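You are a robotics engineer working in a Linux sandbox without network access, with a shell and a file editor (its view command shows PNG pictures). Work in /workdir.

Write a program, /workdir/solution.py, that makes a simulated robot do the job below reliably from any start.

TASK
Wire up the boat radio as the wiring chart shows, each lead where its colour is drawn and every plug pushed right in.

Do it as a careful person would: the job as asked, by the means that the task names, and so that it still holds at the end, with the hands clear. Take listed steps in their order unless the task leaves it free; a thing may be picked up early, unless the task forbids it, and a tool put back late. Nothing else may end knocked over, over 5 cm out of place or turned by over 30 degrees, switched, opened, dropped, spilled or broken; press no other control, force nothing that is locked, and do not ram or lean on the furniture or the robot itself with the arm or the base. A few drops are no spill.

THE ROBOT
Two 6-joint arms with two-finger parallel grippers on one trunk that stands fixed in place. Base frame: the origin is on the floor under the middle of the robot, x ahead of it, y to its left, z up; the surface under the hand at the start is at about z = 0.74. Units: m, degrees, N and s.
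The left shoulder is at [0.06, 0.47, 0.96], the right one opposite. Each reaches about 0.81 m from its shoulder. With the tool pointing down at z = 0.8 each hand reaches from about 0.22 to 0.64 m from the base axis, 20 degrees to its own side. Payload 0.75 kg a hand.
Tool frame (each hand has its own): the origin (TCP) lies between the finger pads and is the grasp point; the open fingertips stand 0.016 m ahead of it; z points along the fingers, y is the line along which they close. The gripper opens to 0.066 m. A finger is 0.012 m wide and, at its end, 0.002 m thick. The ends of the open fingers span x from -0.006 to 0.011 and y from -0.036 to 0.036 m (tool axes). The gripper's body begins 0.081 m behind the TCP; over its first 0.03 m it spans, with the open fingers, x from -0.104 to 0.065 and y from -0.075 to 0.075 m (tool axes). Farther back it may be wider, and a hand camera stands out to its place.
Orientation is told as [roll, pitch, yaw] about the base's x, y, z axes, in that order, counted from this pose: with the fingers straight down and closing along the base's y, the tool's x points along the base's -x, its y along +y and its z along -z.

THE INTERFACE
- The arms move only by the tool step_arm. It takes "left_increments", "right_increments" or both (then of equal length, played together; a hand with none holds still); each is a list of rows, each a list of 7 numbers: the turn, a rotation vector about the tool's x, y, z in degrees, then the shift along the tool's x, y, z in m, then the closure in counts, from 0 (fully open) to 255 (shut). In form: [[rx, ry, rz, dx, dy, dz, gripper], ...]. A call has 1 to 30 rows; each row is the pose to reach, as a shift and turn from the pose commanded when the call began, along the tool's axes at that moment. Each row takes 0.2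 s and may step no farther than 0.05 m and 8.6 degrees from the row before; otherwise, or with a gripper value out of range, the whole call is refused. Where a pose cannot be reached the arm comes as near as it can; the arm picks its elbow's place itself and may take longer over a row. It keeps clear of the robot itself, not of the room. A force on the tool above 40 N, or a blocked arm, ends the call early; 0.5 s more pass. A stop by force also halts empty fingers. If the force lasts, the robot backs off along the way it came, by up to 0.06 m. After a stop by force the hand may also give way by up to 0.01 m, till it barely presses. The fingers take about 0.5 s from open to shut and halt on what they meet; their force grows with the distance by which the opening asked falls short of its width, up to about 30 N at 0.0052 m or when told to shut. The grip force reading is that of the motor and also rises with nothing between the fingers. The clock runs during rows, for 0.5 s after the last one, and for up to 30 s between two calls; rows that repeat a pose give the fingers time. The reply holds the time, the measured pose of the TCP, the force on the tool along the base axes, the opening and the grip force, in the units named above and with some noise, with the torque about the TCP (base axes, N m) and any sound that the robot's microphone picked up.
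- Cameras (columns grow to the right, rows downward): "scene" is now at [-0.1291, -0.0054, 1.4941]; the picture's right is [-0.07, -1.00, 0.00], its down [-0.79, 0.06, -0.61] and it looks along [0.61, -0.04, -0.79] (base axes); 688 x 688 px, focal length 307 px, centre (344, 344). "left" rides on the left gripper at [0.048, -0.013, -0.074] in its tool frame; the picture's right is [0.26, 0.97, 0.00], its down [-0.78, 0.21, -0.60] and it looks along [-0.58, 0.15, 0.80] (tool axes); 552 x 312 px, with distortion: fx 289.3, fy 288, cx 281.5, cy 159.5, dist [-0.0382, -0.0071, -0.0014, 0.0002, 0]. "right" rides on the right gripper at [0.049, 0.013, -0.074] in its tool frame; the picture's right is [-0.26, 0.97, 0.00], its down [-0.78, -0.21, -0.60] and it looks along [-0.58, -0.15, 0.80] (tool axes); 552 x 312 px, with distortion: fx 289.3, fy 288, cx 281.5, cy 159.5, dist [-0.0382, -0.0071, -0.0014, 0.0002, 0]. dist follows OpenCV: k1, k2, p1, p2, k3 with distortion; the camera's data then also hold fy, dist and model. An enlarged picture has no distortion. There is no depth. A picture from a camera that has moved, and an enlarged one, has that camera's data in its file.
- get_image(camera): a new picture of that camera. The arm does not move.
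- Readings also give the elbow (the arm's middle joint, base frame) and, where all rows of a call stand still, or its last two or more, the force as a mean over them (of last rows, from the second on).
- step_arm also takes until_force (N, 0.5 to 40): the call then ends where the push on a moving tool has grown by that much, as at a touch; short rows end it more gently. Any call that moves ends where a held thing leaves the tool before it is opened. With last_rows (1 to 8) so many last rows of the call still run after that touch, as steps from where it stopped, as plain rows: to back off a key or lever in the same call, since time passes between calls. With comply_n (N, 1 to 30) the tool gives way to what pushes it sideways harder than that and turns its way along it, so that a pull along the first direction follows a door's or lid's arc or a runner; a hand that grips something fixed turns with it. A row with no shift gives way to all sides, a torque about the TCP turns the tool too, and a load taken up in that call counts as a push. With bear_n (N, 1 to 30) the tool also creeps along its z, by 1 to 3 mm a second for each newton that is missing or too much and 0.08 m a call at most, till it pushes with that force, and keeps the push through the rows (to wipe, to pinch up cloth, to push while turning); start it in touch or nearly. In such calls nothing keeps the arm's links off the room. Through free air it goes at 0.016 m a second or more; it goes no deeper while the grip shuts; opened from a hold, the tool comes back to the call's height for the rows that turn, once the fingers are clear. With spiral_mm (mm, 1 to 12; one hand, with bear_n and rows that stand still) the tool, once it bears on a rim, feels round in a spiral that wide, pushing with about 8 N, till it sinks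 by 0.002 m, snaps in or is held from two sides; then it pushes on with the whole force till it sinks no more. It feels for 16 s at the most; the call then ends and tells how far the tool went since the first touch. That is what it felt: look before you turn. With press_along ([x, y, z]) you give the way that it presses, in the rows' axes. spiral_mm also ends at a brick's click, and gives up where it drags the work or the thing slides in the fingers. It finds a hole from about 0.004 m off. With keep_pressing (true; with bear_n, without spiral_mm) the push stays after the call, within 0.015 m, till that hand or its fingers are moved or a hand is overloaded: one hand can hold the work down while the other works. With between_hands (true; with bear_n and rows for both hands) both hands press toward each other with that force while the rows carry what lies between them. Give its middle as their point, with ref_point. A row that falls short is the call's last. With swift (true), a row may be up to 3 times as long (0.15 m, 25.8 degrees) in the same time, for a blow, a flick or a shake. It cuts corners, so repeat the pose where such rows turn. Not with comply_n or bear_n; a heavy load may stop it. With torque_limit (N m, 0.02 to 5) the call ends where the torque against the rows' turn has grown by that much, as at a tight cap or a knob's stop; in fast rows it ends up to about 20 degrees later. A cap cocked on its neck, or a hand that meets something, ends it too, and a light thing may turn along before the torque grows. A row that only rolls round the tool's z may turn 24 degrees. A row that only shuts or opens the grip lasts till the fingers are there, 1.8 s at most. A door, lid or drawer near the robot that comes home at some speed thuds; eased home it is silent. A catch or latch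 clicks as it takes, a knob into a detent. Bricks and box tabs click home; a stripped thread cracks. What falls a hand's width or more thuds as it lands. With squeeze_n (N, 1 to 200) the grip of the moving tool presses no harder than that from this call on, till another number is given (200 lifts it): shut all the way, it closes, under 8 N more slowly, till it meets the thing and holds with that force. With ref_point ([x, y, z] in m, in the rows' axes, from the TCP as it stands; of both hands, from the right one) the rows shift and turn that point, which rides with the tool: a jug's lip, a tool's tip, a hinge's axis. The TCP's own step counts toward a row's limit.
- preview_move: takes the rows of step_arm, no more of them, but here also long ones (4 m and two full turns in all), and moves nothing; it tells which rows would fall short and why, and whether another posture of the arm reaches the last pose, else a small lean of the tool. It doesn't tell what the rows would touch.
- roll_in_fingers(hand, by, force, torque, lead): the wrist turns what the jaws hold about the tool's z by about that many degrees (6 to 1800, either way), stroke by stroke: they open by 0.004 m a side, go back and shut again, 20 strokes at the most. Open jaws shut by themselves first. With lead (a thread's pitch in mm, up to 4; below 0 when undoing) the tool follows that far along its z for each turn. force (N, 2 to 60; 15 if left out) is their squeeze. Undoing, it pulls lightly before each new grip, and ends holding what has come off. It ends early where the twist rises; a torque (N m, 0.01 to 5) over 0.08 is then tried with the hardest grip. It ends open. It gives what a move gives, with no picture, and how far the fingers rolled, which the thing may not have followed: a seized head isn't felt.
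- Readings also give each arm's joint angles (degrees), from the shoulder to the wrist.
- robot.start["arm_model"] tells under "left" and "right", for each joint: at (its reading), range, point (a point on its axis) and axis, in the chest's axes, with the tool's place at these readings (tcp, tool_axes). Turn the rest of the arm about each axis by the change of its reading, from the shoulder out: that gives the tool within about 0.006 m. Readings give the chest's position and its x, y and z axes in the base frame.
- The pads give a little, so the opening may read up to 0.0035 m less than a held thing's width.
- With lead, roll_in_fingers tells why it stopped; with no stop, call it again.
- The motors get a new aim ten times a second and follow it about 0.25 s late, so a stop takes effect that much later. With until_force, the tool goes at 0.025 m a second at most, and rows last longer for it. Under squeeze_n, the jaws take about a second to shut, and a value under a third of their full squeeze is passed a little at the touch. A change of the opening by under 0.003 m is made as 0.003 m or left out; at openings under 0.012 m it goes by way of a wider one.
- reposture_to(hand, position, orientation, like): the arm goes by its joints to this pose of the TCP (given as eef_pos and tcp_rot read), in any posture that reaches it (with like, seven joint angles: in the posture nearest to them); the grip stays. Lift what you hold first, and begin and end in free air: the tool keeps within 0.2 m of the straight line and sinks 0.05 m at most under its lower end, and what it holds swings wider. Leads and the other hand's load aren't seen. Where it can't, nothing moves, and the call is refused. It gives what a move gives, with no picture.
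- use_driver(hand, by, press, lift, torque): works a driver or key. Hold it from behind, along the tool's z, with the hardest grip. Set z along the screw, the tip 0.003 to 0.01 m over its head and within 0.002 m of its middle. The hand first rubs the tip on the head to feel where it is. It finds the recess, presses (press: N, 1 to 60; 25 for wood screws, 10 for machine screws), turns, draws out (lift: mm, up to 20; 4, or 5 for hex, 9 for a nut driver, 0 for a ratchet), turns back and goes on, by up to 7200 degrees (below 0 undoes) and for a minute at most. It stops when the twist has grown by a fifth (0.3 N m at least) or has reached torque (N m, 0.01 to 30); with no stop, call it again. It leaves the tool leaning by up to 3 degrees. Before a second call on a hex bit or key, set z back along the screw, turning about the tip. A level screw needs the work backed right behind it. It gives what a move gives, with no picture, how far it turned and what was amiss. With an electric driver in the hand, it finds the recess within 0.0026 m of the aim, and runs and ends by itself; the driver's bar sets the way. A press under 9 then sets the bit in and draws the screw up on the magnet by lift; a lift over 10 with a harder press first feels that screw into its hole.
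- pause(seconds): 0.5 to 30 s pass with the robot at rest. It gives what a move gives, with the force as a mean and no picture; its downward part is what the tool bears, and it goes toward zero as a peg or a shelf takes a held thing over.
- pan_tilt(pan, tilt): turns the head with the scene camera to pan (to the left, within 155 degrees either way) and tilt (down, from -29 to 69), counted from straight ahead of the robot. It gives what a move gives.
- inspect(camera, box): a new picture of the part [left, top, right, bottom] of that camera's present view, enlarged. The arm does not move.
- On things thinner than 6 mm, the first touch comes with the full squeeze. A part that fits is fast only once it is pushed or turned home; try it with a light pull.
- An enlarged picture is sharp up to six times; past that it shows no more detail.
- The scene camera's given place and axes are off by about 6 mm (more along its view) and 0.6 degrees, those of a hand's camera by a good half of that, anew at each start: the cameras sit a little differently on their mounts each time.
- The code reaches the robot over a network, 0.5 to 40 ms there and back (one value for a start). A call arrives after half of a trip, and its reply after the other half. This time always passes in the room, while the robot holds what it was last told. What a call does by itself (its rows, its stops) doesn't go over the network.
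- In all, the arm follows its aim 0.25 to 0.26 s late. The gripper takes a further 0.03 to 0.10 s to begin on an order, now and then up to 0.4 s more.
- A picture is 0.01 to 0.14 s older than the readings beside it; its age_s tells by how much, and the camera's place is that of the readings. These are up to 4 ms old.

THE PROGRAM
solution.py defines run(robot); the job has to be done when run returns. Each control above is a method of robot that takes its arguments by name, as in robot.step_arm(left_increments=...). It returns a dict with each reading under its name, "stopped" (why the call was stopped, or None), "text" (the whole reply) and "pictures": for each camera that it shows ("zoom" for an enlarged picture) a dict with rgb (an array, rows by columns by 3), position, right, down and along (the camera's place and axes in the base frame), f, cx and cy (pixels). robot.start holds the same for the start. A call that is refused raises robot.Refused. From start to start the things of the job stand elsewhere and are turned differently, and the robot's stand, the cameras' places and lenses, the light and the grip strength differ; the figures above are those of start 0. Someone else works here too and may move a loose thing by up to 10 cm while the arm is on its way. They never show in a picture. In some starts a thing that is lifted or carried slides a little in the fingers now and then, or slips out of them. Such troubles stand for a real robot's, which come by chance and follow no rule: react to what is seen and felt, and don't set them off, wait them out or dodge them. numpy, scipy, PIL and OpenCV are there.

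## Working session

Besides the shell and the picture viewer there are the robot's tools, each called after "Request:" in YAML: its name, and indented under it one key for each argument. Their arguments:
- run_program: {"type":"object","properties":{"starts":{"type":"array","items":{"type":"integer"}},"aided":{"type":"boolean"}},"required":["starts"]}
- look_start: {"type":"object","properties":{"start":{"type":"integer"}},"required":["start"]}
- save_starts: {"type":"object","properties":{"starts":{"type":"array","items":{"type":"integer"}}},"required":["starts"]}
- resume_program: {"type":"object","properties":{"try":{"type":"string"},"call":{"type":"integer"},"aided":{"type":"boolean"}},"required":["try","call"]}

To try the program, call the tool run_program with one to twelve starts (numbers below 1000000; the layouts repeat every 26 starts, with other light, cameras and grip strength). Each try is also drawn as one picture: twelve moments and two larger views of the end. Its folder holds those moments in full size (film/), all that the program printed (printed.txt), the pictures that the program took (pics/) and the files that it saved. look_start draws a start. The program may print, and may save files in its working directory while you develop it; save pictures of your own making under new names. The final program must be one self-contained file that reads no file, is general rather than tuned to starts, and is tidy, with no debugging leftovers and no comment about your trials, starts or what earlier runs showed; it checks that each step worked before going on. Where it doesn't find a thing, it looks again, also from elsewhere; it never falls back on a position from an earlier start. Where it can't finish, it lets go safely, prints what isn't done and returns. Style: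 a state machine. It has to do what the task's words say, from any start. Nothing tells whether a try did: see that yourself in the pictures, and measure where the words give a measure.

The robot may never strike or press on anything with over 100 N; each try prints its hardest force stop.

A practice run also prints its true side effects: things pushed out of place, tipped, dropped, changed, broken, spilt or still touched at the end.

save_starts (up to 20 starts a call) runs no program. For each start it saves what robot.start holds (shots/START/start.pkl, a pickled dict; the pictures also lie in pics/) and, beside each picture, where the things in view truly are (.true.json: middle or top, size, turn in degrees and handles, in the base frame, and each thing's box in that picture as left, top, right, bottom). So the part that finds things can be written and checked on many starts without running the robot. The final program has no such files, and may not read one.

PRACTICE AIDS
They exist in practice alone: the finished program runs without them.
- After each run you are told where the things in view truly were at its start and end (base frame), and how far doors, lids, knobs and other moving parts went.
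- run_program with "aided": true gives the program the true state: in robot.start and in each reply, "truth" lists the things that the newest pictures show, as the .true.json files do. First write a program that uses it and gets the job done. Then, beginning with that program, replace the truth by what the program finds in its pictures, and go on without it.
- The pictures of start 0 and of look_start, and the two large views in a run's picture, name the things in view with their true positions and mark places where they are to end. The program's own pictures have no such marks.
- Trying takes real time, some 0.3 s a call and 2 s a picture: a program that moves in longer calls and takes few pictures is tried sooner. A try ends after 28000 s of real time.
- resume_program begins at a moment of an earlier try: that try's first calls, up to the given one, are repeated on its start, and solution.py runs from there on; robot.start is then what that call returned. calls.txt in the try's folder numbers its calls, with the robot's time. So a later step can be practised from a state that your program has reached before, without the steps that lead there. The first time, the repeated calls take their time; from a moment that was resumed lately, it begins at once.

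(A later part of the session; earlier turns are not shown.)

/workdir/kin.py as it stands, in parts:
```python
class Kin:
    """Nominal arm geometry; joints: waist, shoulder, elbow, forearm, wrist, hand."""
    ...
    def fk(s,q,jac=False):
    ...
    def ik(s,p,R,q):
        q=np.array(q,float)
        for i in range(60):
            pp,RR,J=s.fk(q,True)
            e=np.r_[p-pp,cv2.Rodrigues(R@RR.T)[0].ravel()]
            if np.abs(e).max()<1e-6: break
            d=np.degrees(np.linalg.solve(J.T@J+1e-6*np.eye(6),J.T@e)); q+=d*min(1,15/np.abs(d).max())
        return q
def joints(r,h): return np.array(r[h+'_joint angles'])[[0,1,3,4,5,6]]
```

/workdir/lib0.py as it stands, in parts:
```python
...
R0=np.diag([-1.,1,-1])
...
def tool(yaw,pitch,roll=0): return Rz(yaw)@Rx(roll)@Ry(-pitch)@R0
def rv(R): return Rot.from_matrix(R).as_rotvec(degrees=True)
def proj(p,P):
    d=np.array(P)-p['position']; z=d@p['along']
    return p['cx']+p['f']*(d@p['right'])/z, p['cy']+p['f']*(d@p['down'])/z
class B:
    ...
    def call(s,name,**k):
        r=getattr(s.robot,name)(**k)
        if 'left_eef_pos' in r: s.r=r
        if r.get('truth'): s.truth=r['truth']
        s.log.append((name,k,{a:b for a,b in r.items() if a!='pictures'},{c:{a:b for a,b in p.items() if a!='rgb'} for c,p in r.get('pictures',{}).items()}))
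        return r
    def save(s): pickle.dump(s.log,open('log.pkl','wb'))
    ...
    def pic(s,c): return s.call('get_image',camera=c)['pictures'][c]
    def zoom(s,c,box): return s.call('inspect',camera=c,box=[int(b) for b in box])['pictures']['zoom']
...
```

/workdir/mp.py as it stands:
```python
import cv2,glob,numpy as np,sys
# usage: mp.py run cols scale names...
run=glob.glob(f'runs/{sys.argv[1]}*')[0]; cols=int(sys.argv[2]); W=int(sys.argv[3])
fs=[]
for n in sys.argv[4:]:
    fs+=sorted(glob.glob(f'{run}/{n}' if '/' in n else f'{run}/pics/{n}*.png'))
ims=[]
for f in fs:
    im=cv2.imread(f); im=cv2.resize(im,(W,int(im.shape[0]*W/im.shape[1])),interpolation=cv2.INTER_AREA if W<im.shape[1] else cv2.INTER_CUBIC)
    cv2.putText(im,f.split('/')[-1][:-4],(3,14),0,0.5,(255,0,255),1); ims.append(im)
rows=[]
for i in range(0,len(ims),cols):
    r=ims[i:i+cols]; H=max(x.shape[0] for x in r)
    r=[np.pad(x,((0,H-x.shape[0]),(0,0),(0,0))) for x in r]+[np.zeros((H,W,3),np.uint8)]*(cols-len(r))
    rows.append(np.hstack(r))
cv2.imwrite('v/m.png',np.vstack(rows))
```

View /workdir/v/m.png

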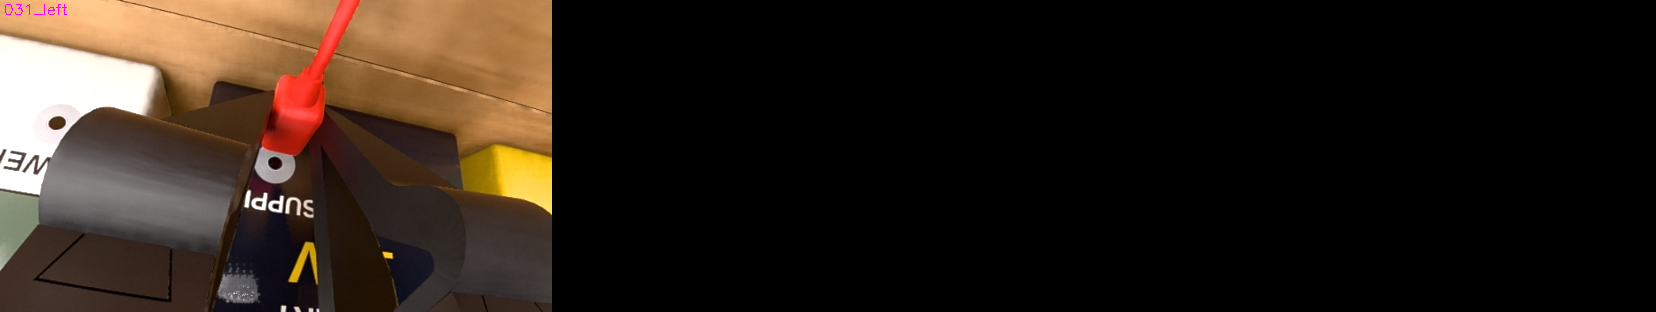

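```bash
cd /workdir; cat > idk.py <<'E'
exec(open('lib0.py').read()); exec(open('kin.py').read())
import glob,sys
st=pickle.load(open('shots/0/start.pkl','rb'))
h='left';K=Kin(st['arm_model'][h],np.array(st['chest position']))
def pose(r): return np.array(r[h+'_eef_pos']), Rot.from_euler('xyz',r[h+'_tcp_rot'],degrees=True).as_matrix()@R0
X=[];Y=[]
cp,cR=pose(st)
for run in ['005','007']:
    L=pickle.load(open(glob.glob(f'runs/{run}*/log.pkl')[0],'rb'))
    for name,k,r,_ in L:
        if name!='step_arm' or 'left_increments' not in k or r['stopped']: continue
        row=np.array(k['left_increments'][-1]); cp=cp+cR@row[3:6]; cR=cR@Rot.from_rotvec(row[:3],degrees=True).as_matrix()
        q=joints(r,h); qm=K.ik(*pose(r),q); qc=K.ik(cp,cR,q)
        J=K.fk(qm,True)[2]; tau=-J.T@np.r_[r[h+'_contact_force'],r[h+'_ft_torque']]
        if run=='007':
            X.append(qc-qm);Y.append(tau)
            print((qc-qm).round(2),tau.round(2),J[0].round(3))
X=np.radians(X)[6:];Y=np.array(Y)[6:]
for j in range(6):
    a=np.polyfit(X[:,j],Y[:,j],1); print(j,a,np.std(Y[:,j]-np.polyval(a,X[:,j])))
E
python3 idk.py; ls runs/007*/pics/*.png | xargs -n1 basename | tr '\n' ' '
```

```text
[ 0.05 -1.27  0.66 -0.88 -0.1   0.89] [-1.42 -0.51  2.35  0.02  1.66 -0.06] [-0.352 -0.125 -0.245 -0.102 -0.042  0.   ]
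[ 0.02 -1.39  0.73 -0.46 -0.12  0.34] [-0.75 -0.72  2.1   0.08  1.56 -0.07] [-0.351 -0.117 -0.241 -0.103 -0.04   0.   ]
[-0.07 -1.37  0.61  0.02 -0.3  -0.24] [-0.95 -0.66  1.94  0.06  1.38 -0.06] [-0.35  -0.117 -0.241 -0.103 -0.04   0.   ]
[-0.22 -0.79 -0.5   0.34  0.01 -0.66] [-0.64 -1.46 -0.57 -0.24  0.19 -0.01] [-0.349 -0.117 -0.242 -0.103 -0.041  0.   ]
[-0.15 -0.33 -0.41 -0.05 -0.07 -0.24] [ 0.25 -1.56 -2.24 -0.24 -0.82  0.06] [-0.349 -0.115 -0.242 -0.102 -0.045  0.   ]
[-0.47  0.22 -0.61 -0.38 -0.16 -0.22] [-0.46 -1.26 -3.58 -0.62 -1.61  0.05] [-0.352 -0.113 -0.24  -0.103 -0.048  0.   ]
[-1.04  0.34 -0.86 -0.64 -0.37 -0.48] [-0.92 -0.82 -4.18 -0.81 -2.04  0.03] [-0.355 -0.113 -0.238 -0.104 -0.05   0.   ]
[-1.63  0.31 -0.92 -0.88 -0.66 -0.49] [-1.17 -1.35 -5.51 -1.12 -2.71 -0.03] [-0.358 -0.114 -0.236 -0.105 -0.052  0.   ]
[-2.18  0.19 -0.98 -1.27 -0.76 -0.47] [-2.48 -1.81 -6.18 -1.43 -2.85 -0.01] [-0.362 -0.114 -0.235 -0.106 -0.054  0.   ]
[-2.77  0.16 -1.1  -1.5  -0.93 -0.52] [-2.98 -2.02 -7.07 -1.71 -3.35 -0.03] [-0.366 -0.115 -0.233 -0.107 -0.055  0.   ]
[-3.39  0.07 -1.15 -1.65 -1.21 -0.83] [-3.43 -1.73 -7.51 -1.87 -3.75 -0.05] [-0.37  -0.115 -0.231 -0.108 -0.057  0.   ]
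[-3.9  -0.02 -1.31 -1.8  -1.26 -0.9 ] [-3.73 -2.42 -8.71 -2.07 -4.33 -0.01] [-0.373 -0.116 -0.23  -0.109 -0.059  0.   ]
[-4.37  0.07 -1.63 -1.94 -1.36 -1.03] [-4.87 -2.81 -9.27 -2.45 -4.51 -0.1 ] [-0.375 -0.117 -0.229 -0.109 -0.061  0.   ]
[-4.87  0.07 -1.81 -2.28 -1.46 -1.03] [ -5.48  -3.31 -10.29  -2.74  -5.07  -0.08] [-0.379 -0.117 -0.228 -0.11  -0.063  0.   ]
[-5.37  0.01 -2.01 -2.34 -1.6  -1.17] [ -6.5   -2.91 -10.23  -2.94  -5.15  -0.11] [-0.382 -0.118 -0.226 -0.111 -0.064  0.   ]
0 [71.4918  0.5882] 0.28742178483547687
1 [295.196   -2.8188] 0.4335241582201872
2 [278.5192  -1.3067] 0.6844870873948882
3 [70.4928  0.0498] 0.09007726061532062
4 [150.7961  -0.9419] 0.16499998636521687
5 [7.5572 0.0578] 0.025294106845233463
023_zoom.png 028_left.png 029_zoom.png 031_left.png 033_left.png 035_left.png 037_left.png 039_left.png 042_left.png 044_left.png 046_left.png 048_left.png 050_left.png 053_left.png 055_left.png 057_left.png 
```

```bash
cd /workdir; cat > arm1.py <<'E'
class Arm:
    KP=np.array([75.,265,250,70,150,20])
    def __init__(s,b,h,grip=0):
        s.b=b; s.h=h; s.grip=grip
        st=b.robot.start
        s.K=Kin(st['arm_model'][h],np.array(st['chest position']))
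        s.hi=np.array([.25,.8,.6,.3,.3,.3]); s.lo=-np.array([.25,1.1,.6,.3,.3,.3])
        s.read(); s.cp,s.cR=s.p.copy(),s.R.copy(); s.qc=s.q.copy()
    def read(s):
        s.p,s.R=s.b.pose(s.h); q=joints(s.b.r,s.h)
        p,R,J=s.K.fk(q,True)
        e=np.r_[(s.p-p)/1e-4,rv(s.R@R.T)/0.06]
        A=np.vstack([np.radians(J[:3])/1e-4,J[3:]/0.06,np.eye(6)/0.05])
        s.q=q+np.linalg.lstsq(A,np.r_[e,np.zeros(6)],rcond=None)[0]
    def send(s,qs,**k):
        rows=[]
        for q in qs:
            p,R=s.K.fk(q)
            rows.append([*map(float,rv(s.cR.T@R)),*map(float,s.cR.T@(p-s.cp)),int(s.grip)])
        r=s.b.call('step_arm',**{s.h+'_increments':rows},**k)
        s.read()
        if r['stopped']: print('STOP',r['stopped']); s.cp,s.cR,s.qc=s.p.copy(),s.R.copy(),s.q.copy()
        else: s.cp,s.cR,s.qc=p,R,np.array(qs[-1])
        return r
    def split(s,q0,q1,step=0.04,ang=7):
        n=1
        while True:
            qs=[q0+(q1-q0)*i/n for i in range(n+1)]; P=[s.K.fk(q) for q in qs]
            m=max(max(np.linalg.norm(a[0]-b[0])/step,np.linalg.norm(rv(a[1].T@b[1]))/ang) for a,b in zip(P,P[1:]))
            m=max(m,np.abs(q1-q0).max()/n/12)
            if m<=1: return qs[1:]
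            n=max(n+1,int(np.ceil(n*m)))
    def jmove(s,qt,step=0.04,learn=False,hold=0):
        d=qt-s.q; q0=s.q.copy()
        e=np.where(d>0.04,s.hi,np.where(d<-0.04,s.lo,np.clip(s.qc-s.q,s.lo,s.hi)*0.5))
        qs=s.split(s.qc,qt+e,step)+[qt+e]*hold
        for i in range(0,len(qs),30): s.send(qs[i:i+30])
        if learn:
            m=s.q-q0; o=s.qc-s.q
            up=(d>0.04); dn=(d<-0.04)
            s.hi=np.where(up,np.clip(s.hi+0.7*(o-s.hi),0,2),s.hi); s.lo=np.where(dn,np.clip(s.lo+0.7*(o-s.lo),-2,0),s.lo)
    def go(s,p,R,n=1,step=0.04,tol=0,tag='',seed=None):
        qt=s.K.ik(np.array(p),R,s.q if seed is None else seed)
        for i in range(n):
            s.jmove(qt,step,learn=np.linalg.norm(s.p-p)<0.04)
            err=s.p-p
            print(len(s.b.log),s.h,tag,'err',(err*1000).round(1),rv(s.R@R.T).round(1),'dq',(s.q-qt).round(2),'slack',(s.qc-s.q).round(2),'q',s.q.round(0) if i==0 else '')
            if np.linalg.norm(err)<tol: break
E
cat > exp.py <<'E'
def run(robot):
    b=B(robot)
    A={h:Arm(b,h) for h in('left','right')}
    sg={'left':1,'right':-1}
    for h in A: A[h].go([0.30,sg[h]*0.62,1.0],tool(sg[h]*20,0))
    b.call('pan_tilt',pan=0,tilt=45)
    sc=b.pic('scene')
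    for y in (0.24,0.0,-0.2,-0.38):
        u,v=proj(sc,[0.52,y,0.79]); b.zoom('scene',[u-58,v-58,u+58,v+58])
    for y in (0.28,-0.03,-0.34):
        u,v=proj(sc,[0.38,y,0.74]); b.zoom('scene',[u-85,v-85,u+85,v+85])
    for h in A:
        a=A[h]; s=sg[h]
        a.go([0.38,s*0.3,0.9],tool(0,15))
        for (x,y,z,yaw,pit,roll) in[(0.42,0.28,0.84,0,30,-20),(0.42,0.28,0.84,0,15,0),(0.42,0.2,0.83,0,30,0),(0.45,0.18,0.80,0,30,0),(0.40,0.1,0.83,0,30,0),(0.45,0.1,0.80,0,30,0),(0.45,0.1,0.80,20,30,0),(0.45,0.1,0.80,-20,30,0),(0.45,0.03,0.80,0,30,-15),(0.35,0.0,0.82,0,30,0),(0.35,0.15,0.86,0,20,0),(0.45,0.18,0.80,0,30,0)]:
            a.go([x,s*y,z],tool(s*yaw,pit,s*roll),n=2)
            b.pic(h)
        for i in range(4):
            a.go([0.455+0.005*i,s*0.18,0.80],tool(0,30),n=1)
        for i in range(4):
            a.go([0.47,s*(0.18+0.002*(i%2)),0.80+0.002*(i//2)],tool(0,30),n=2)
        b.pic(h)
        for i in range(3):
            b.call('pause',seconds=1); a.read(); print('pause',a.p,a.q.round(2))
        a.go([0.38,s*0.3,0.9],tool(0,15))
        a.go([0.30,s*0.62,1.0],tool(s*20,0))
    b.save()
E
sed -i 's/^        s.log.append(\(.*\)$/        s.log.append(\1\n        s.pics=getattr(s,"pics",[]); s.pics+=[(len(s.log),c,p,s.r,r.get("truth")) for c,p in r.get("pictures",{}).items()]/; s/def save(s): pickle.dump(s.log,open(.log.pkl.,.wb.))/def save(s): pickle.dump(s.log,open("log.pkl","wb")); pickle.dump([(n,c,p,{a:b for a,b in r.items() if a not in ("pictures","truth")},t) for n,c,p,r,t in s.pics],open("pics.pkl","wb"))/' lib0.py
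cat lib0.py kin.py arm1.py exp.py > solution.py; python3 -c "import solution"; df -h /workdir | tail -1
```

```text
/dev/vda        252G  1.5G   80G   2% /
```

Request:
run_program:
  starts: [0]
  aided: true

```text
start 0: the program ran to its end; ended at 107 s after 121 calls; force stops 0; side effects: none; picture: runs/008_start0/film.png
truly, at the start (base frame, m): yellow radio lead middle [0.356, -0.187, 0.751]; yellow radio plug middle [0.45, -0.119, 0.748], turned -76.0 degrees; yellow radio plug middle [0.473, -0.212, 0.748], turned -76.0 degrees; red radio lead middle [0.321, 0.059, 0.743]; red radio plug middle [0.44, 0.043, 0.748], turned -122.0 degrees; red radio plug middle [0.39, -0.039, 0.748], turned -122.0 degrees; green radio lead middle [0.363, 0.349, 0.743]; green radio plug middle [0.481, 0.373, 0.748], turned -102.0 degrees; green radio plug middle [0.461, 0.279, 0.748], turned -102.0 degrees; white radio lead middle [0.365, -0.393, 0.743]; white radio plug middle [0.485, -0.392, 0.748], turned -113.0 degrees; white radio plug middle [0.448, -0.48, 0.748], turned -113.0 degrees; blue radio lead middle [0.261, -0.165, 0.743]; blue radio plug middle [0.375, -0.128, 0.748], turned -96.0 degrees; blue radio plug middle [0.365, -0.224, 0.748], turned -96.0 degrees
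truly, at the end (base frame, m): yellow radio lead middle [0.356, -0.187, 0.751]; yellow radio plug middle [0.45, -0.119, 0.748], turned -76.0 degrees; yellow radio plug middle [0.473, -0.212, 0.748], turned -76.0 degrees; red radio lead middle [0.321, 0.059, 0.743]; red radio plug middle [0.44, 0.043, 0.748], turned -122.0 degrees; red radio plug middle [0.39, -0.039, 0.748], turned -122.0 degrees; green radio lead middle [0.363, 0.349, 0.743]; green radio plug middle [0.481, 0.373, 0.748], turned -102.0 degrees; green radio plug middle [0.461, 0.279, 0.748], turned -102.0 degrees; white radio lead middle [0.365, -0.393, 0.743]; white radio plug middle [0.485, -0.392, 0.748], turned -113.0 degrees; white radio plug middle [0.448, -0.48, 0.748], turned -113.0 degrees; blue radio lead middle [0.261, -0.165, 0.743]; blue radio plug middle [0.375, -0.128, 0.748], turned -96.0 degrees; blue radio plug middle [0.365, -0.224, 0.748], turned -96.0 degrees
0.   -0.05] slack [ 0.06 -0.88 -0.76  0.28  0.47 -0.48] q 
104 right  err [ 0.3 -3.  -0.1] [-0.2  0.2 -0.1] dq [-0.29 -0.13  0.23  0.18  0.05 -0.38] slack [-0.07  0.79 -0.97  0.09  0.42 -0.11] q [ 44.  31. 105. -45.  30.  81.]
105 right  err [-0.8  0.9 -0.2] [0.  0.2 0. ] dq [ 0.11  0.04 -0.11  0.41  0.13 -0.26] slack [-0.27  0.7  -0.8  -0.26  0.31  0.04] q [ 44.  31. 104. -44.  30.  80.]
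106 right  err [ 0.4 -0.9 -0.2] [ 0.2  0.1 -0.3] dq [-0.13 -0.    0.02  0.14 -0.01  0.16] slack [-0.11  0.72 -0.85 -0.14  0.16 -0.2 ] q [ 43.  32. 103. -44.  30.  79.]
107 right  err [ 0.6  0.4 -1.1] [ 0.1  0.1 -0.1] dq [-0.06  0.22 -0.19  0.19 -0.09 -0.09] slack [-0.08  0.5  -0.65 -0.19  0.44 -0.06] q [ 43.  32. 102. -43.  30.  78.]
108 right  err [ 0.1 -0.7 -1.6] [-0.4  0.2  0.4] dq [-0.05  0.25 -0.13  0.1   0.14 -0.59] slack [ 0.11 -1.17  0.51 -0.95  0.27  0.81] q [ 43.  32. 102. -43.  30.  77.]
109 right  err [-0.1  0.4  0. ] [ 0.2 -0.3  0. ] dq [ 0.11 -0.02  0.19 -0.8  -0.22  0.92] slack [-0.01 -1.07  0.28 -0.13 -0.08 -0.29] q 
110 right  err [-1.4  0.6  0.1] [ 0.3 -0.  -0.1] dq [ 0.13 -0.14  0.25 -0.05 -0.16  0.47] slack [-0.23 -0.94  0.09  0.05  0.12 -0.56] q [ 43.  32. 103. -43.  30.  78.]
111 right  err [-0.9  0.3  0. ] [ 0.2 -0.   0.1] dq [ 0.04 -0.11  0.18  0.07 -0.18 -0.01] slack [-0.24  0.67 -0.89 -0.04  0.49 -0.41] q 
112 right  err [1.  0.1 0.7] [ 0.   0.1 -0.2] dq [-0.06  0.06 -0.34  0.39  0.31 -0.3 ] slack [ 0.08  0.26 -0.5  -0.39  0.13 -0.11] q [ 43.  32. 102. -42.  30.  77.]
113 right  err [0.1 1.2 0.2] [ 0.2 -0.  -0.1] dq [ 0.06  0.06 -0.17  0.19  0.01  0.01] slack [-0.   -1.04  0.33 -0.55 -0.15 -0.01] q 
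114 right  err [-0.6  0.7 -0.3] [0.2 0.1 0.1] dq [ 0.04 -0.02  0.07  0.14 -0.18 -0.05] slack [-0.27 -1.    0.21 -0.63  0.04  0.04] q [ 43.  32. 103. -43.  30.  77.]
115 right  err [ 1.4 -0.6  0.7] [ 0.1 -0.4  0.1] dq [-0.11 -0.06  0.11 -0.76 -0.25  0.57] slack [-0.15 -0.45 -0.71  0.16  0.47 -0.57] q 
pause [ 0.4717 -0.1823  0.8031] [ 42.76  31.59 102.58 -43.6   29.71  78.1 ]
pause [ 0.4719 -0.1821  0.8033] [ 42.78  31.61 102.5  -43.61  29.79  78.1 ]
pause [ 0.4721 -0.1819  0.8036] [ 42.78  31.59 102.48 -43.61  29.77  78.09]
120 right  err [1.2 0.9 1.8] [ 0.4 -0.3  0.1] dq [-0.05 -0.17 -0.15  0.17 -0.13 -0.2 ] slack [-0.13 -0.84  0.38 -0.17  0.52 -0.  ] q [ 32.   1. 122. -11.  44.  39.]
121 right  err [-1.8  2.9 -3.2] [ 0.8 -0.3 -0.1] dq [-0.27 -0.31  0.93  0.82 -0.42 -0.35] slack [ 0.09 -0.7  -1.6  -0.82  0.82  0.15] q [-32. -13. 117.   1.  77. -12.]
```

```bash
cd /workdir; grep -v right runs/008*/printed.txt | cut -c1-170 | head -46
```

```text
STOP stopped in row 19 (left hand): the arm was blocked (hand on something outside); the commanded pose is now the measured one
1 left  err [ 35.2 -66.9   2.6] [ -2.1  -2.2 -18. ] dq [13.18  0.09 -0.53  2.98 -0.5  -5.5 ] slack [0. 0. 0. 0. 0. 0.] q [-19. -13. 115.   3.  77. -18.]
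12 left  err [ 1.5  5.6 -3.8] [ 1.3  0.4 -0.2] dq [-0.49  0.66 -0.04 -0.93  0.38 -0.21] slack [ 0.74  0.14  0.64  0.63 -0.68  0.51] q [ 32.   2. 122. -12.  45.  39.]
13 left  err [ 1.7  7.4 -3.5] [1.  0.5 0.3] dq [ -0.99   0.38  -0.09 -13.19   0.2   12.23] slack [  0.74   0.42   0.69  13.49  -0.5  -12.53] q [ 26.  11. 133.  54.   3. -
14 left  err [3.2 6.9 1.3] [ 1.  -0.4 -0.2] dq [ -1.    -0.27  -0.07 -10.91   0.09   9.31] slack [ 1.25 -0.83  0.67 11.21 -0.39 -9.61] q 
16 left  err [-0.2  0.7 -3.7] [ 0.8  0.5 -0.5] dq [ 0.04  0.71 -0.33 -0.26  0.42 -0.39] slack [ 0.9   0.09 -0.27 -0.04 -0.12  0.69] q [ 32.  16. 116. -14.  37.  41.]
17 left  err [ 1.1  3.2 -2.2] [-0.5  0.9  1.9] dq [-0.8   0.4  -0.28  1.25  0.33  0.2 ] slack [ 0.55 -1.32  0.93  0.75 -0.69  0.38] q 
19 left  err [ 0.2 -0.2 -2.4] [ 0.3  0.1 -0.8] dq [-0.08  0.32  0.04 -0.23 -0.43 -0.53] slack [ 1.   -0.01 -0.41  0.11 -0.16  0.97] q [ 46.  22. 114. -45.  30.  82.]
20 left  err [ 0.4  0.  -1.9] [-0.1  0.2  0.4] dq [-0.08  0.32 -0.13  0.08 -0.1   0.27] slack [ 0.99 -1.52 -0.24  1.04  0.11  0.16] q 
22 left  err [ 5.4  5.9 -2.4] [ 1.6 -0.  -1.8] dq [-0.93  0.41 -0.13 -0.53 -0.24 -2.6 ] slack [ 0.93 -0.11 -0.15  0.41 -0.35  0.6 ] q [ 44.  31. 106. -46.  29.  80.]
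23 left  err [-2.1  2.  -3.6] [ 0.8  0.5 -0.4] dq [ 0.    0.28  0.19  0.37  0.19 -0.89] slack [ 0.97 -1.7   0.65  0.7  -0.12  1.13] q 
25 left  err [-5.   2.6 -5.7] [ 0.5  0.1 -0.4] dq [ 0.4   0.05  1.26 -0.88 -0.57  0.97] slack [ 0.57  0.25 -1.54  1.69  0.57 -0.1 ] q [ 57.  31.  98. -40.  41.  85.]
26 left  err [ 2.3  6.8 -3.5] [ 1.5  0.3 -1.1] dq [-0.65  0.07  0.6  -0.11 -0.09 -1.83] slack [ 0.65 -1.68 -0.88  0.92  0.09 -0.17] q 
28 left  err [ 3.8  4.4 -2.8] [ 0.6  0.1 -0.4] dq [-0.65  0.29  0.04 -0.06 -0.26 -0.97] slack [ 0.65  0.01 -0.74  0.94 -0.33  0.25] q [ 51.  39.  89. -39.  39.  78.]
29 left  err [-1.7 -2.6 -0.2] [-0.2 -0.1  0.3] dq [ 0.38  0.15 -0.23 -0.13  0.22  0.75] slack [ 0.59 -1.81 -0.47  1.02 -0.16  0.12] q 
31 left  err [-1.5  2.5 -6. ] [ 0.3  0.2 -0.1] dq [-0.04  0.32  0.69 -0.28 -0.58  0.34] slack [ 0.74 -0.01 -1.23  1.26  0.58 -0.  ] q [ 54.  44.  80. -37.  53.  95.]
32 left  err [ 0.9  1.  -1.2] [ 0.5  0.5 -0.3] dq [-0.2   0.27 -0.37  0.39  0.32 -0.97] slack [ 0.56 -2.04 -0.65  0.78  0.09  0.25] q 
34 left  err [3.2 4.1 0.1] [ 0.2 -0.1  0.4] dq [-0.49 -0.08  0.15 -0.41  0.03  0.21] slack [ 0.49 -1.88  0.56  1.31 -0.62 -0.25] q [ 48.  35.  96. -34.  26.  56.]
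35 left  err [ 0.2 -1.1 -0.2] [-0.   0.1 -0.1] dq [ 0.    0.15 -0.3   0.56  0.08 -0.61] slack [ 0.73 -0.07 -0.47  0.63 -0.38  0.42] q 
37 left  err [-0.5  1.7 -3.1] [ 1.2 -0.4 -1. ] dq [ 0.09  0.24  0.17 -0.82  0.19 -0.57] slack [ 0.64 -0.24 -0.73  0.7  -0.    0.68] q [ 54.  43.  83. -35.  29.  83.]
38 left  err [ 2.9  2.7 -1. ] [0.2 0.  0.3] dq [-0.36  0.13 -0.05 -0.12  0.06  0.02] slack [ 0.36 -2.03 -0.51  0.92 -0.68  0.09] q 
40 left  err [-1.8  0.7 -2.7] [ 0.3 -0.5 -1.2] dq [ 0.27 -0.14  1.06 -0.99 -0.92  0.01] slack [ 0.46 -1.85 -1.58  0.87  1.1   0.08] q [ 68.  42.  78. -36.  53.  87.]
41 left  err [ 3.   4.4 -4.7] [ 0.6 -0.1  0.4] dq [-0.36  0.36  0.39 -0.5  -0.09  0.37] slack [ 0.36 -0.36 -0.91  1.38  0.27 -0.33] q 
43 left  err [2.8 0.4 2.4] [-0.5 -0.3  0.5] dq [-0.33 -0.24 -0.11 -0.07 -0.13  0.31] slack [ 0.33 -1.76  0.72  1.3  -0.53 -0.31] q [ 55.  18. 109. -24.  44.  71.]
44 left  err [-2.2  2.7 -2.4] [0.5 0.5 0.3] dq [0.02 0.05 0.38 0.17 0.27 0.11] slack [ 0.71 -0.05  0.23  1.06 -0.02 -0.11] q 
46 left  err [4.6 2.8 0.7] [ 0.2 -0.6  0.1] dq [-0.5   0.1  -0.12 -1.12 -0.13  0.51] slack [ 0.5  -0.1  -0.68  1.01 -0.52 -0.42] q [ 44.  30. 106. -47.  29.  83.]
47 left  err [1.5 1.3 3.1] [-0.2 -0.5 -0.3] dq [-0.24 -0.52  0.42 -0.75 -0.42  0.27] slack [ 0.95 -1.47 -0.08  1.86  0.48 -0.34] q 
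49 left  err [3.  5.4 0. ] [0.1 0.2 0.9] dq [-0.7  -0.05  0.01  0.35  0.2  -0.16] slack [ 0.7   0.05 -0.81  1.29  0.15 -0.1 ] q [ 44.  31. 105. -45.  30.  81.]
50 left  err [ 0.7 -1.3  1.2] [-0.6 -0.  -0.2] dq [-0.13 -0.17  0.05  0.3  -0.59 -0.24] slack [ 1.01  0.21 -0.85  1.1  -0.07  0.1 ] q [ 44.  31. 104. -44.  29.  80.]
51 left  err [3.2 4.7 0. ] [-0.   0.2  0.7] dq [-0.71 -0.   -0.1   0.54  0.09 -0.51] slack [ 0.71  0.16 -0.74  0.65  0.12  0.51] q [ 43.  32. 103. -43.  30.  78.]
52 left  err [-0.2 -1.1  0. ] [ 0.2 -0.  -0.3] dq [ 0.12  0.09 -0.21  0.19  0.18 -0.46] slack [ 0.85  0.07 -0.56  0.62 -0.12  0.46] q [ 43.  32. 102. -43.  30.  77.]
53 left  err [4.9 4.  1.3] [ 0.6 -0.3 -0.2] dq [-0.6   0.05 -0.27 -0.51  0.18 -0.67] slack [ 0.6  -1.67  0.31  0.39 -0.43  0.76] q [ 42.  32. 102. -43.  30.  77.]
54 left  err [ 0.4 -2.2  1.5] [-0.1 -0.3 -0.3] dq [ 0.19 -0.05 -0.16 -0.32 -0.03  0.22] slack [ 0.7  -1.61  0.39  1.   -0.34  0.34] q 
55 left  err [ 3.4  3.4 -0.4] [-0.3 -0.   0.3] dq [-0.65  0.07 -0.04  0.13 -0.34 -0.22] slack [ 0.65 -1.69  0.39  0.77 -0.01  0.22] q [ 42.  32. 102. -43.  29.  78.]
56 left  err [1.  1.6 0.3] [ 0.3 -0.2 -0.2] dq [-0.17 -0.09  0.17 -0.47 -0.11 -0.03] slack [ 0.92 -1.58  0.2   0.47  0.25  0.44] q 
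57 left  err [ 0.3 -0.1  0.5] [ 0.4 -0.4 -0.4] dq [ 0.14 -0.02  0.08 -0.93  0.07  0.32] slack [ 0.73 -0.77 -0.71  1.74  0.15 -0.32] q [ 43.  32. 102. -44.  30.  78.]
58 left  err [2.3 3.5 0. ] [-0.1  0.2  0.6] dq [-0.56 -0.04 -0.04  0.56 -0.02 -0.49] slack [ 0.56 -0.35 -0.65  0.91 -0.09  0.26] q 
59 left  err [2.  1.5 1.8] [ 0.1 -0.3  0.1] dq [-0.22 -0.17 -0.03 -0.29  0.08 -0.02] slack [ 0.99 -1.44  0.28  0.29 -0.18  0.45] q [ 43.  32. 102. -43.  30.  78.]
60 left  err [-1.  -1.5  0.8] [-0.2 -0.1  0.1] dq [ 0.21 -0.12  0.04  0.02  0.02  0.29] slack [ 0.72  0.22  0.1   1.05 -0.18 -0.07] q 
pause [0.4689 0.1807 0.8023] [ 43.07  31.62 102.53 -42.82  30.    77.79]
pause [0.4686 0.1809 0.8019] [ 43.08  31.64 102.57 -42.82  29.99  77.8 ]
pause [0.4684 0.1814 0.8017] [ 43.06  31.62 102.66 -42.88  30.01  77.83]
65 left  err [4.  0.5 3.1] [-0.4 -0.8  0.7] dq [-0.3  -0.2  -0.28 -0.32 -0.34  0.61] slack [ 0.3  -1.29  0.56  1.38  0.51 -0.61] q [ 32.   1. 122. -12.  44.  40.]
STOP stopped in row 11 (left hand): the arm was blocked (hand on something outside); the commanded pose is now the measured one
66 left  err [ 34.  -69.7  -6.7] [ -3.8  -1.1 -15.6] dq [12.99  1.18  0.25  3.94 -0.73 -3.58] slack [0. 0. 0. 0. 0. 0.] q [-19. -12. 116.   4.  77. -16.]
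pause [ 0.4717 -0.1823  0.8031] [ 42.76  31.59 102.58 -43.6   29.71  78.1 ]
```

```bash
cd /workdir; ls runs/008*/film; grep right runs/008*/printed.txt | cut -c1-150 | head -28;  python3 mp.py 008 2 688 '004_scene' '00[5-9]_scene' 'film/*01*'
```

```text
00_0s.png
01_9s.png
02_19s.png
03_25s.png
04_36s.png
05_47s.png
06_60s.png
07_72s.png
08_84s.png
09_89s.png
10_101s.png
11_107s.png
2 right  err [-3.   1.1 -3.6] [ 0.8 -0.1  0.2] dq [-0.62 -0.19  0.9   0.71 -0.33 -0.96] slack [ 0.37 -0.91 -0.3  -1.01  0.03  0.66] q [-33. -13. 117. 
67 right  err [-3.9  1.4 -5.2] [-0.1  0.6  0.1] dq [ 0.45  0.42  0.54  0.11 -0.32  0.35] slack [-0.2   0.38  0.06 -0.41  0.02 -0.05] q [ 33.   2. 122.
68 right  err [-2.1  1.7 -3.6] [0.2 0.8 0.4] dq [ 0.05  0.52 -0.12 -0.41  0.67  0.47] slack [-0.3   0.28  0.72  0.71 -0.97 -0.77] q [ 27.  11. 133.  6
69 right  err [-0.3  0.9  0.6] [ 0.5  0.2 -0.5] dq [ 0.05 -0.09 -0.01  0.4   0.17  0.38] slack [-0.3  -1.01  0.61 -0.1  -0.47 -0.68] q 
71 right  err [-1.3  2.1 -2.4] [ 0.4  0.6 -0.2] dq [ 0.07  0.41 -0.18  1.02  0.04 -0.39] slack [ 0.18  0.39 -0.42 -1.32  0.26  0.69] q [ 32.  16. 116.
72 right  err [-0.1 -0.9 -0.1] [0.  0.2 0. ] dq [-0.16  0.01 -0.03  0.26  0.16 -0.36] slack [-0.13 -1.05  0.64 -1.27 -0.03  0.94] q 
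74 right  err [-0.6  2.8  0.6] [ 0.3 -0.2  0.3] dq [ 0.26 -0.02 -0.04 -0.2  -0.29  0.27] slack [-0.05  0.54 -0.43 -0.99 -0.13  0.56] q [ 46.  21. 114.
75 right  err [1.2 1.1 0.3] [ 0.2 -0.2  0.2] dq [-0.05  0.07 -0.11 -0.29 -0.3   0.08] slack [-0.12  0.19 -0.11  0.31  0.58 -0.65] q 
77 right  err [-1.   0.9  0.2] [-0.6 -0.4  1.4] dq [ 0.25 -0.12  0.4  -1.23 -0.32 -0.14] slack [-0.39  0.64 -0.88  0.04 -0.1  -0.48] q [ 45.  30. 106.
78 right  err [-2.   0.4 -0.9] [ 0.3  0.2 -0.7] dq [0.23 0.02 0.13 0.09 0.16 0.87] slack [-0.37  0.5  -0.6   0.13  0.32 -0.04] q 
80 right  err [-2.9  0.6 -0.1] [ 0.  -0.1  0.2] dq [ 0.37 -0.19  0.42 -0.34 -0.11  0.49] slack [-0.17  0.69 -0.99  0.5   0.48 -0.27] q [ 57.  31.  98.
81 right  err [ 0.3 -1.4 -0.2] [-0.3  0.1  0.2] dq [-0.11 -0.05  0.11  0.04  0.06 -0.34] slack [-0.19  0.55 -0.68  0.12  0.31 -0.29] q 
83 right  err [ 1.1 -2.  -0.8] [ 0.4  0.2 -0.2] dq [-0.38 -0.15  0.42  0.18 -0.65  0.02] slack [ 0.15  0.69 -1.07 -0.06  0.23 -0.4 ] q [ 52.  38.  90.
84 right  err [ 1.5 -0.2  0.9] [-0.5 -0.5  0.6] dq [ 0.01  0.03 -0.07 -0.74  0.08 -0.18] slack [ 0.19  0.51 -0.57 -0.45  0.25 -0.01] q 
86 right  err [-1.5  1.5 -0.4] [0.1 0.1 0.2] dq [ 0.18 -0.    0.05  0.12 -0.14 -0.07] slack [ 0.02  0.52 -0.64  0.01  0.41  0.29] q [ 54.  43.  80. -3
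87 right  err [1.2 0.7 0.9] [-0.1 -0.3  0.3] dq [ 0.03  0.08 -0.24 -0.31  0.06 -0.09] slack [-0.25  0.18 -0.39 -0.36  0.31  0.36] q 
89 right  err [-1.5 -1.4 -1.8] [-0.   0.3 -0.1] dq [-0.06 -0.02  0.36  0.31 -0.18 -0.19] slack [-0.19 -1.02  0.27 -0.26 -0.24 -0.2 ] q [ 49.  35.  96.
90 right  err [-0.1  0.1  0. ] [ 0.1  0.2 -0. ] dq [-0.06 -0.   -0.06  0.57  0.01 -0.44] slack [ 0.13 -0.51 -0.4  -1.02  0.32  0.77] q 
92 right  err [-2.8 -0.6 -2.1] [-0.4 -0.1  0.3] dq [ 0.25 -0.02  0.5  -0.6  -0.11  0.42] slack [-0.14  0.55 -0.92 -0.25  0.43  0.22] q [ 54.  42.  84.
93 right  err [-0.6  0.1 -0.4] [-0.2  0.1 -0.1] dq [ 0.1   0.08 -0.12  0.    0.3   0.12] slack [-0.31  0.19 -0.3  -0.    0.02 -0.37] q 
95 right  err [-0.2  2.4  3.4] [ 0.6 -0.8  0.2] dq [ 0.28 -0.31  0.16 -0.88 -0.35  0.87] slack [-0.17 -0.72 -0.5   0.03  0.45 -0.23] q [ 68.  42.  77.
96 right  err [ 0.3  0.7 -0.4] [-0.1 -0.4  0.1] dq [ 0.12  0.18 -0.11 -0.5  -0.01  0.27] slack [-0.39  0.34 -0.23  0.5   0.12 -0.61] q 
98 right  err [ 1.4 -1.7  0.2] [ 0.1 -0.2  0.1] dq [-0.27 -0.21  0.34 -0.23 -0.41 -0.17] slack [-0.09 -0.82  0.03  0.58  0.11 -0.36] q [ 55.  18. 109.
99 right  err [-2.1 -0.6 -0.3] [ 0.5  0.1 -0.4] dq [ 0.07 -0.36  0.63  0.15 -0.51  0.61] slack [ 0.04  0.76 -0.89  0.19  0.63  0.03] q 
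101 right  err [ 1.5 -1.1 -0.4] [ 0.  -0.3  0.2] dq [-0.18  0.06  0.13 -0.82 -0.32  0.47] slack [-0.18  0.59 -0.84 -0.03  0.03 -0.25] q [ 45.  30. 106
102 right  err [0.1 0.  1. ] [ 0.  -0.1  0.1] dq [ 0.   -0.15  0.06 -0.04  0.   -0.05] slack [ 0.06 -0.88 -0.76  0.28  0.47 -0.48] q 
104 right  err [ 0.3 -3.  -0.1] [-0.2  0.2 -0.1] dq [-0.29 -0.13  0.23  0.18  0.05 -0.38] slack [-0.07  0.79 -0.97  0.09  0.42 -0.11] q [ 44.  31. 105
105 right  err [-0.8  0.9 -0.2] [0.  0.2 0. ] dq [ 0.11  0.04 -0.11  0.41  0.13 -0.26] slack [-0.27  0.7  -0.8  -0.26  0.31  0.04] q [ 44.  31. 104. -
```

View /workdir/v/m.png

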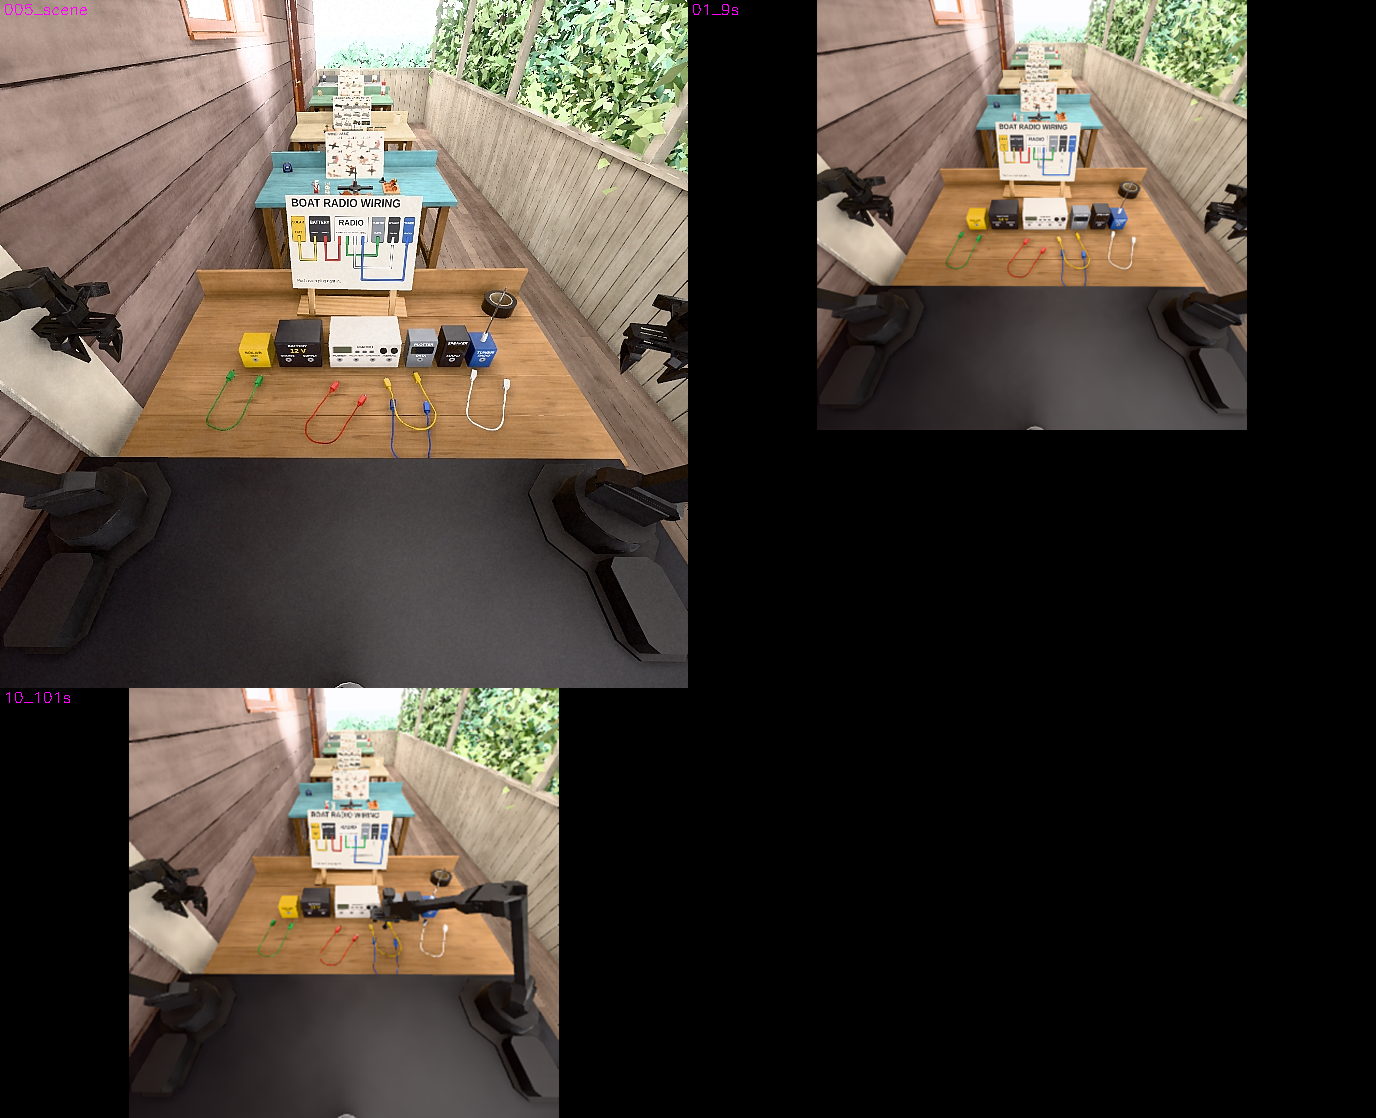

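```bash
cd /workdir; cat > exp.py <<'E'
def run(robot):
    b=B(robot)
    h='left'; a=Arm(b,h)
    a.go([0.42,0.15,0.83],tool(0,30),n=2)
    def sh(t): a.read(); print(t,b.r['time_s'],(a.p*1000).round(1),(a.qc-a.q).round(2),b.r[h+'_ft_torque'])
    for t in (0.5,0.53,0.57,0.61,0.68):
        b.call('pause',seconds=t); sh('pause')
    for i in range(5):
        a.send([a.qc]); sh('null')
    q0=a.q.copy(); p0,R=a.p.copy(),a.R.copy()
    qs=[a.K.ik(p0+[0.005*i,0,0],R,q0) for i in range(9)]
    e=np.where(qs[1]>qs[0],a.hi,a.lo)
    for q in qs[1:]:
        a.send([q+e]); sh('step')
    for q in qs[:-1][::-1]:
        a.send([a.qc+(q-e-a.qc)*k/4 for k in(1,2,3,4,4,4)]); sh('slow')
    b.save()
E
cat lib0.py kin.py arm1.py exp.py > solution.py
```

```text
(no output)
```

Request:
run_program:
  starts: [1]

```text
start 1: the program ran to its end; ended at 32 s after 28 calls; force stops 0; side effects: none; picture: runs/009_start1/film.png
truly, at the start (base frame, m): yellow radio lead middle [0.3, -0.035, 0.744]; yellow radio plug middle [0.418, -0.021, 0.748], turned -107.0 degrees; yellow radio plug middle [0.391, -0.113, 0.748], turned -106.0 degrees; red radio lead middle [0.284, 0.052, 0.743]; red radio plug middle [0.402, 0.032, 0.748], turned -123.0 degrees; red radio plug middle [0.35, -0.048, 0.748], turned -123.0 degrees; green radio lead middle [0.352, 0.154, 0.743]; green radio plug middle [0.435, 0.241, 0.748], turned -67.0 degrees; green radio plug middle [0.472, 0.152, 0.748], turned -67.0 degrees; white radio lead middle [0.247, -0.364, 0.743]; white radio plug middle [0.356, -0.314, 0.748], turned -89.0 degrees; white radio plug middle [0.358, -0.41, 0.748], turned -89.0 degrees; blue radio lead middle [0.331, -0.152, 0.743]; blue radio plug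 middle [0.453, -0.164, 0.748], turned -121.0 degrees; blue radio plug middle [0.403, -0.246, 0.748], turned -121.0 degrees
truly, at the end (base frame, m): yellow radio lead middle [0.3, -0.035, 0.744]; yellow radio plug middle [0.418, -0.021, 0.748], turned -107.0 degrees; yellow radio plug middle [0.391, -0.113, 0.748], turned -106.0 degrees; red radio lead middle [0.284, 0.052, 0.743]; red radio plug middle [0.402, 0.032, 0.748], turned -123.0 degrees; red radio plug middle [0.35, -0.048, 0.748], turned -123.0 degrees; green radio lead middle [0.352, 0.154, 0.743]; green radio plug middle [0.435, 0.241, 0.748], turned -67.0 degrees; green radio plug middle [0.472, 0.152, 0.748], turned -67.0 degrees; white radio lead middle [0.247, -0.364, 0.743]; white radio plug middle [0.356, -0.314, 0.748], turned -89.0 degrees; white radio plug middle [0.358, -0.41, 0.748], turned -89.0 degrees; blue radio lead middle [0.331, -0.152, 0.743]; blue radio plug middle [0.453, -0.164, 0.748], turned -121.0 degrees; blue radio plug middle [0.403, -0.246, 0.748], turned -121.0 degrees; wiring chart middle [0.755, 0.054, 0.948], turned -84.0 degrees
slack [-0.34  0.43  0.53 -0.81 -0.56  0.31] q [ 51.  27. 105. -41.  36.  82.]
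2 left  err [ 2.9 -2.1  3.4] [-0.7 -0.1 -0.1] dq [-0.3  -0.18 -0.51  0.73 -0.26 -0.89] slack [ 0.05 -0.92 -0.09 -1.03 -0.04  1.04] q 
pause 4.4 [423.5 147.8 834.5] [ 0.1  -0.81 -0.06 -0.99 -0.03  0.98] [-0.04, 0.04, 0.01]
pause 5.5 [423.7 147.6 834.9] [ 0.11 -0.78 -0.03 -1.01 -0.02  0.96] [-0.06, 0.04, 0.02]
pause 6.6 [423.8 147.5 835.3] [ 0.09 -0.76  0.   -0.94 -0.06  0.94] [-0.08, 0.03, 0.05]
pause 7.7 [423.9 147.3 835.7] [ 0.08 -0.72  0.01 -0.94 -0.05  0.95] [-0.06, 0.06, 0.01]
pause 8.9 [424.1 147.4 835.9] [ 0.11 -0.69  0.01 -0.94 -0.03  0.96] [-0.02, 0.04, 0.03]
null 9.7 [424.2 147.3 836.1] [ 0.11 -0.68  0.03 -0.93 -0.03  0.96] [-0.03, 0.04, 0.01]
null 10.4 [424.2 147.2 836.3] [ 0.1  -0.66  0.03 -0.92 -0.04  0.96] [-0.05, 0.04, 0.03]
null 11.2 [424.4 147.  836.5] [ 0.1  -0.66  0.07 -0.91 -0.04  0.96] [-0.04, 0.05, 0.06]
null 11.9 [424.5 146.9 836.7] [ 0.11 -0.64  0.08 -0.91 -0.01  0.97] [0.0, 0.05, -0.01]
null 12.6 [424.5 146.8 836.8] [ 0.11 -0.63  0.08 -0.93 -0.01  0.94] [-0.06, 0.01, 0.04]
step 13.3 [427.4 147.4 833.4] [-0.04  0.57 -0.38 -0.41  0.34  0.35] [0.01, -0.05, -0.05]
step 14.1 [431.8 147.8 832.3] [-0.07  0.5  -0.5  -0.33  0.39  0.16] [0.02, -0.04, -0.06]
step 14.8 [436.8 147.7 833. ] [-0.04  0.62 -0.53 -0.46  0.43  0.32] [-0.1, -0.06, -0.05]
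step 15.5 [441.4 147.1 833.5] [-0.12  0.7  -0.57 -0.44  0.45  0.17] [-0.12, -0.08, -0.1]
step 16.3 [446.5 147.  832.9] [-0.1   0.61 -0.53 -0.46  0.48  0.24] [-0.14, -0.04, -0.11]
step 17.0 [451.2 147.1 833.3] [-0.12  0.68 -0.57 -0.49  0.42  0.28] [-0.12, -0.08, -0.13]
step 17.7 [455.9 147.6 832.2] [-0.12  0.62 -0.71 -0.32  0.5   0.01] [-0.09, -0.07, -0.08]
step 18.5 [460.6 147.  832.6] [-0.19  0.66 -0.69 -0.34  0.46 -0.03] [-0.12, -0.09, -0.08]
slow 20.2 [459.  146.  834.7] [ 0.11 -1.06  0.42 -1.12 -0.18  0.83] [0.15, 0.1, 0.16]
slow 21.9 [454.3 146.5 835.1] [ 0.18 -1.01  0.44 -1.2  -0.26  1.07] [0.11, 0.1, 0.14]
slow 23.7 [449.4 146.5 835.4] [ 0.17 -0.98  0.44 -1.16 -0.27  1.03] [0.12, 0.11, 0.16]
slow 25.4 [444.5 146.6 835.9] [ 0.19 -0.92  0.42 -1.13 -0.26  1.06] [0.09, 0.08, 0.09]
slow 27.1 [440.  146.4 835.5] [ 0.22 -1.02  0.51 -1.1  -0.2   1.  ] [0.13, 0.06, 0.14]
slow 28.9 [435.5 146.3 835. ] [ 0.26 -1.15  0.59 -1.04 -0.16  1.05] [0.14, 0.09, 0.13]
slow 30.6 [430.3 145.8 835.5] [ 0.21 -1.09  0.61 -1.05 -0.16  1.01] [0.09, 0.06, 0.11]
slow 32.3 [425.6 146.4 835.9] [ 0.27 -1.01  0.56 -1.03 -0.17  1.  ] [0.11, 0.05, 0.14]
```

```bash
cd /workdir; python3 mp.py 008 4 470 '0[1-4]?_left' '05[0-2]_left'
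```

```text
(no output)
```

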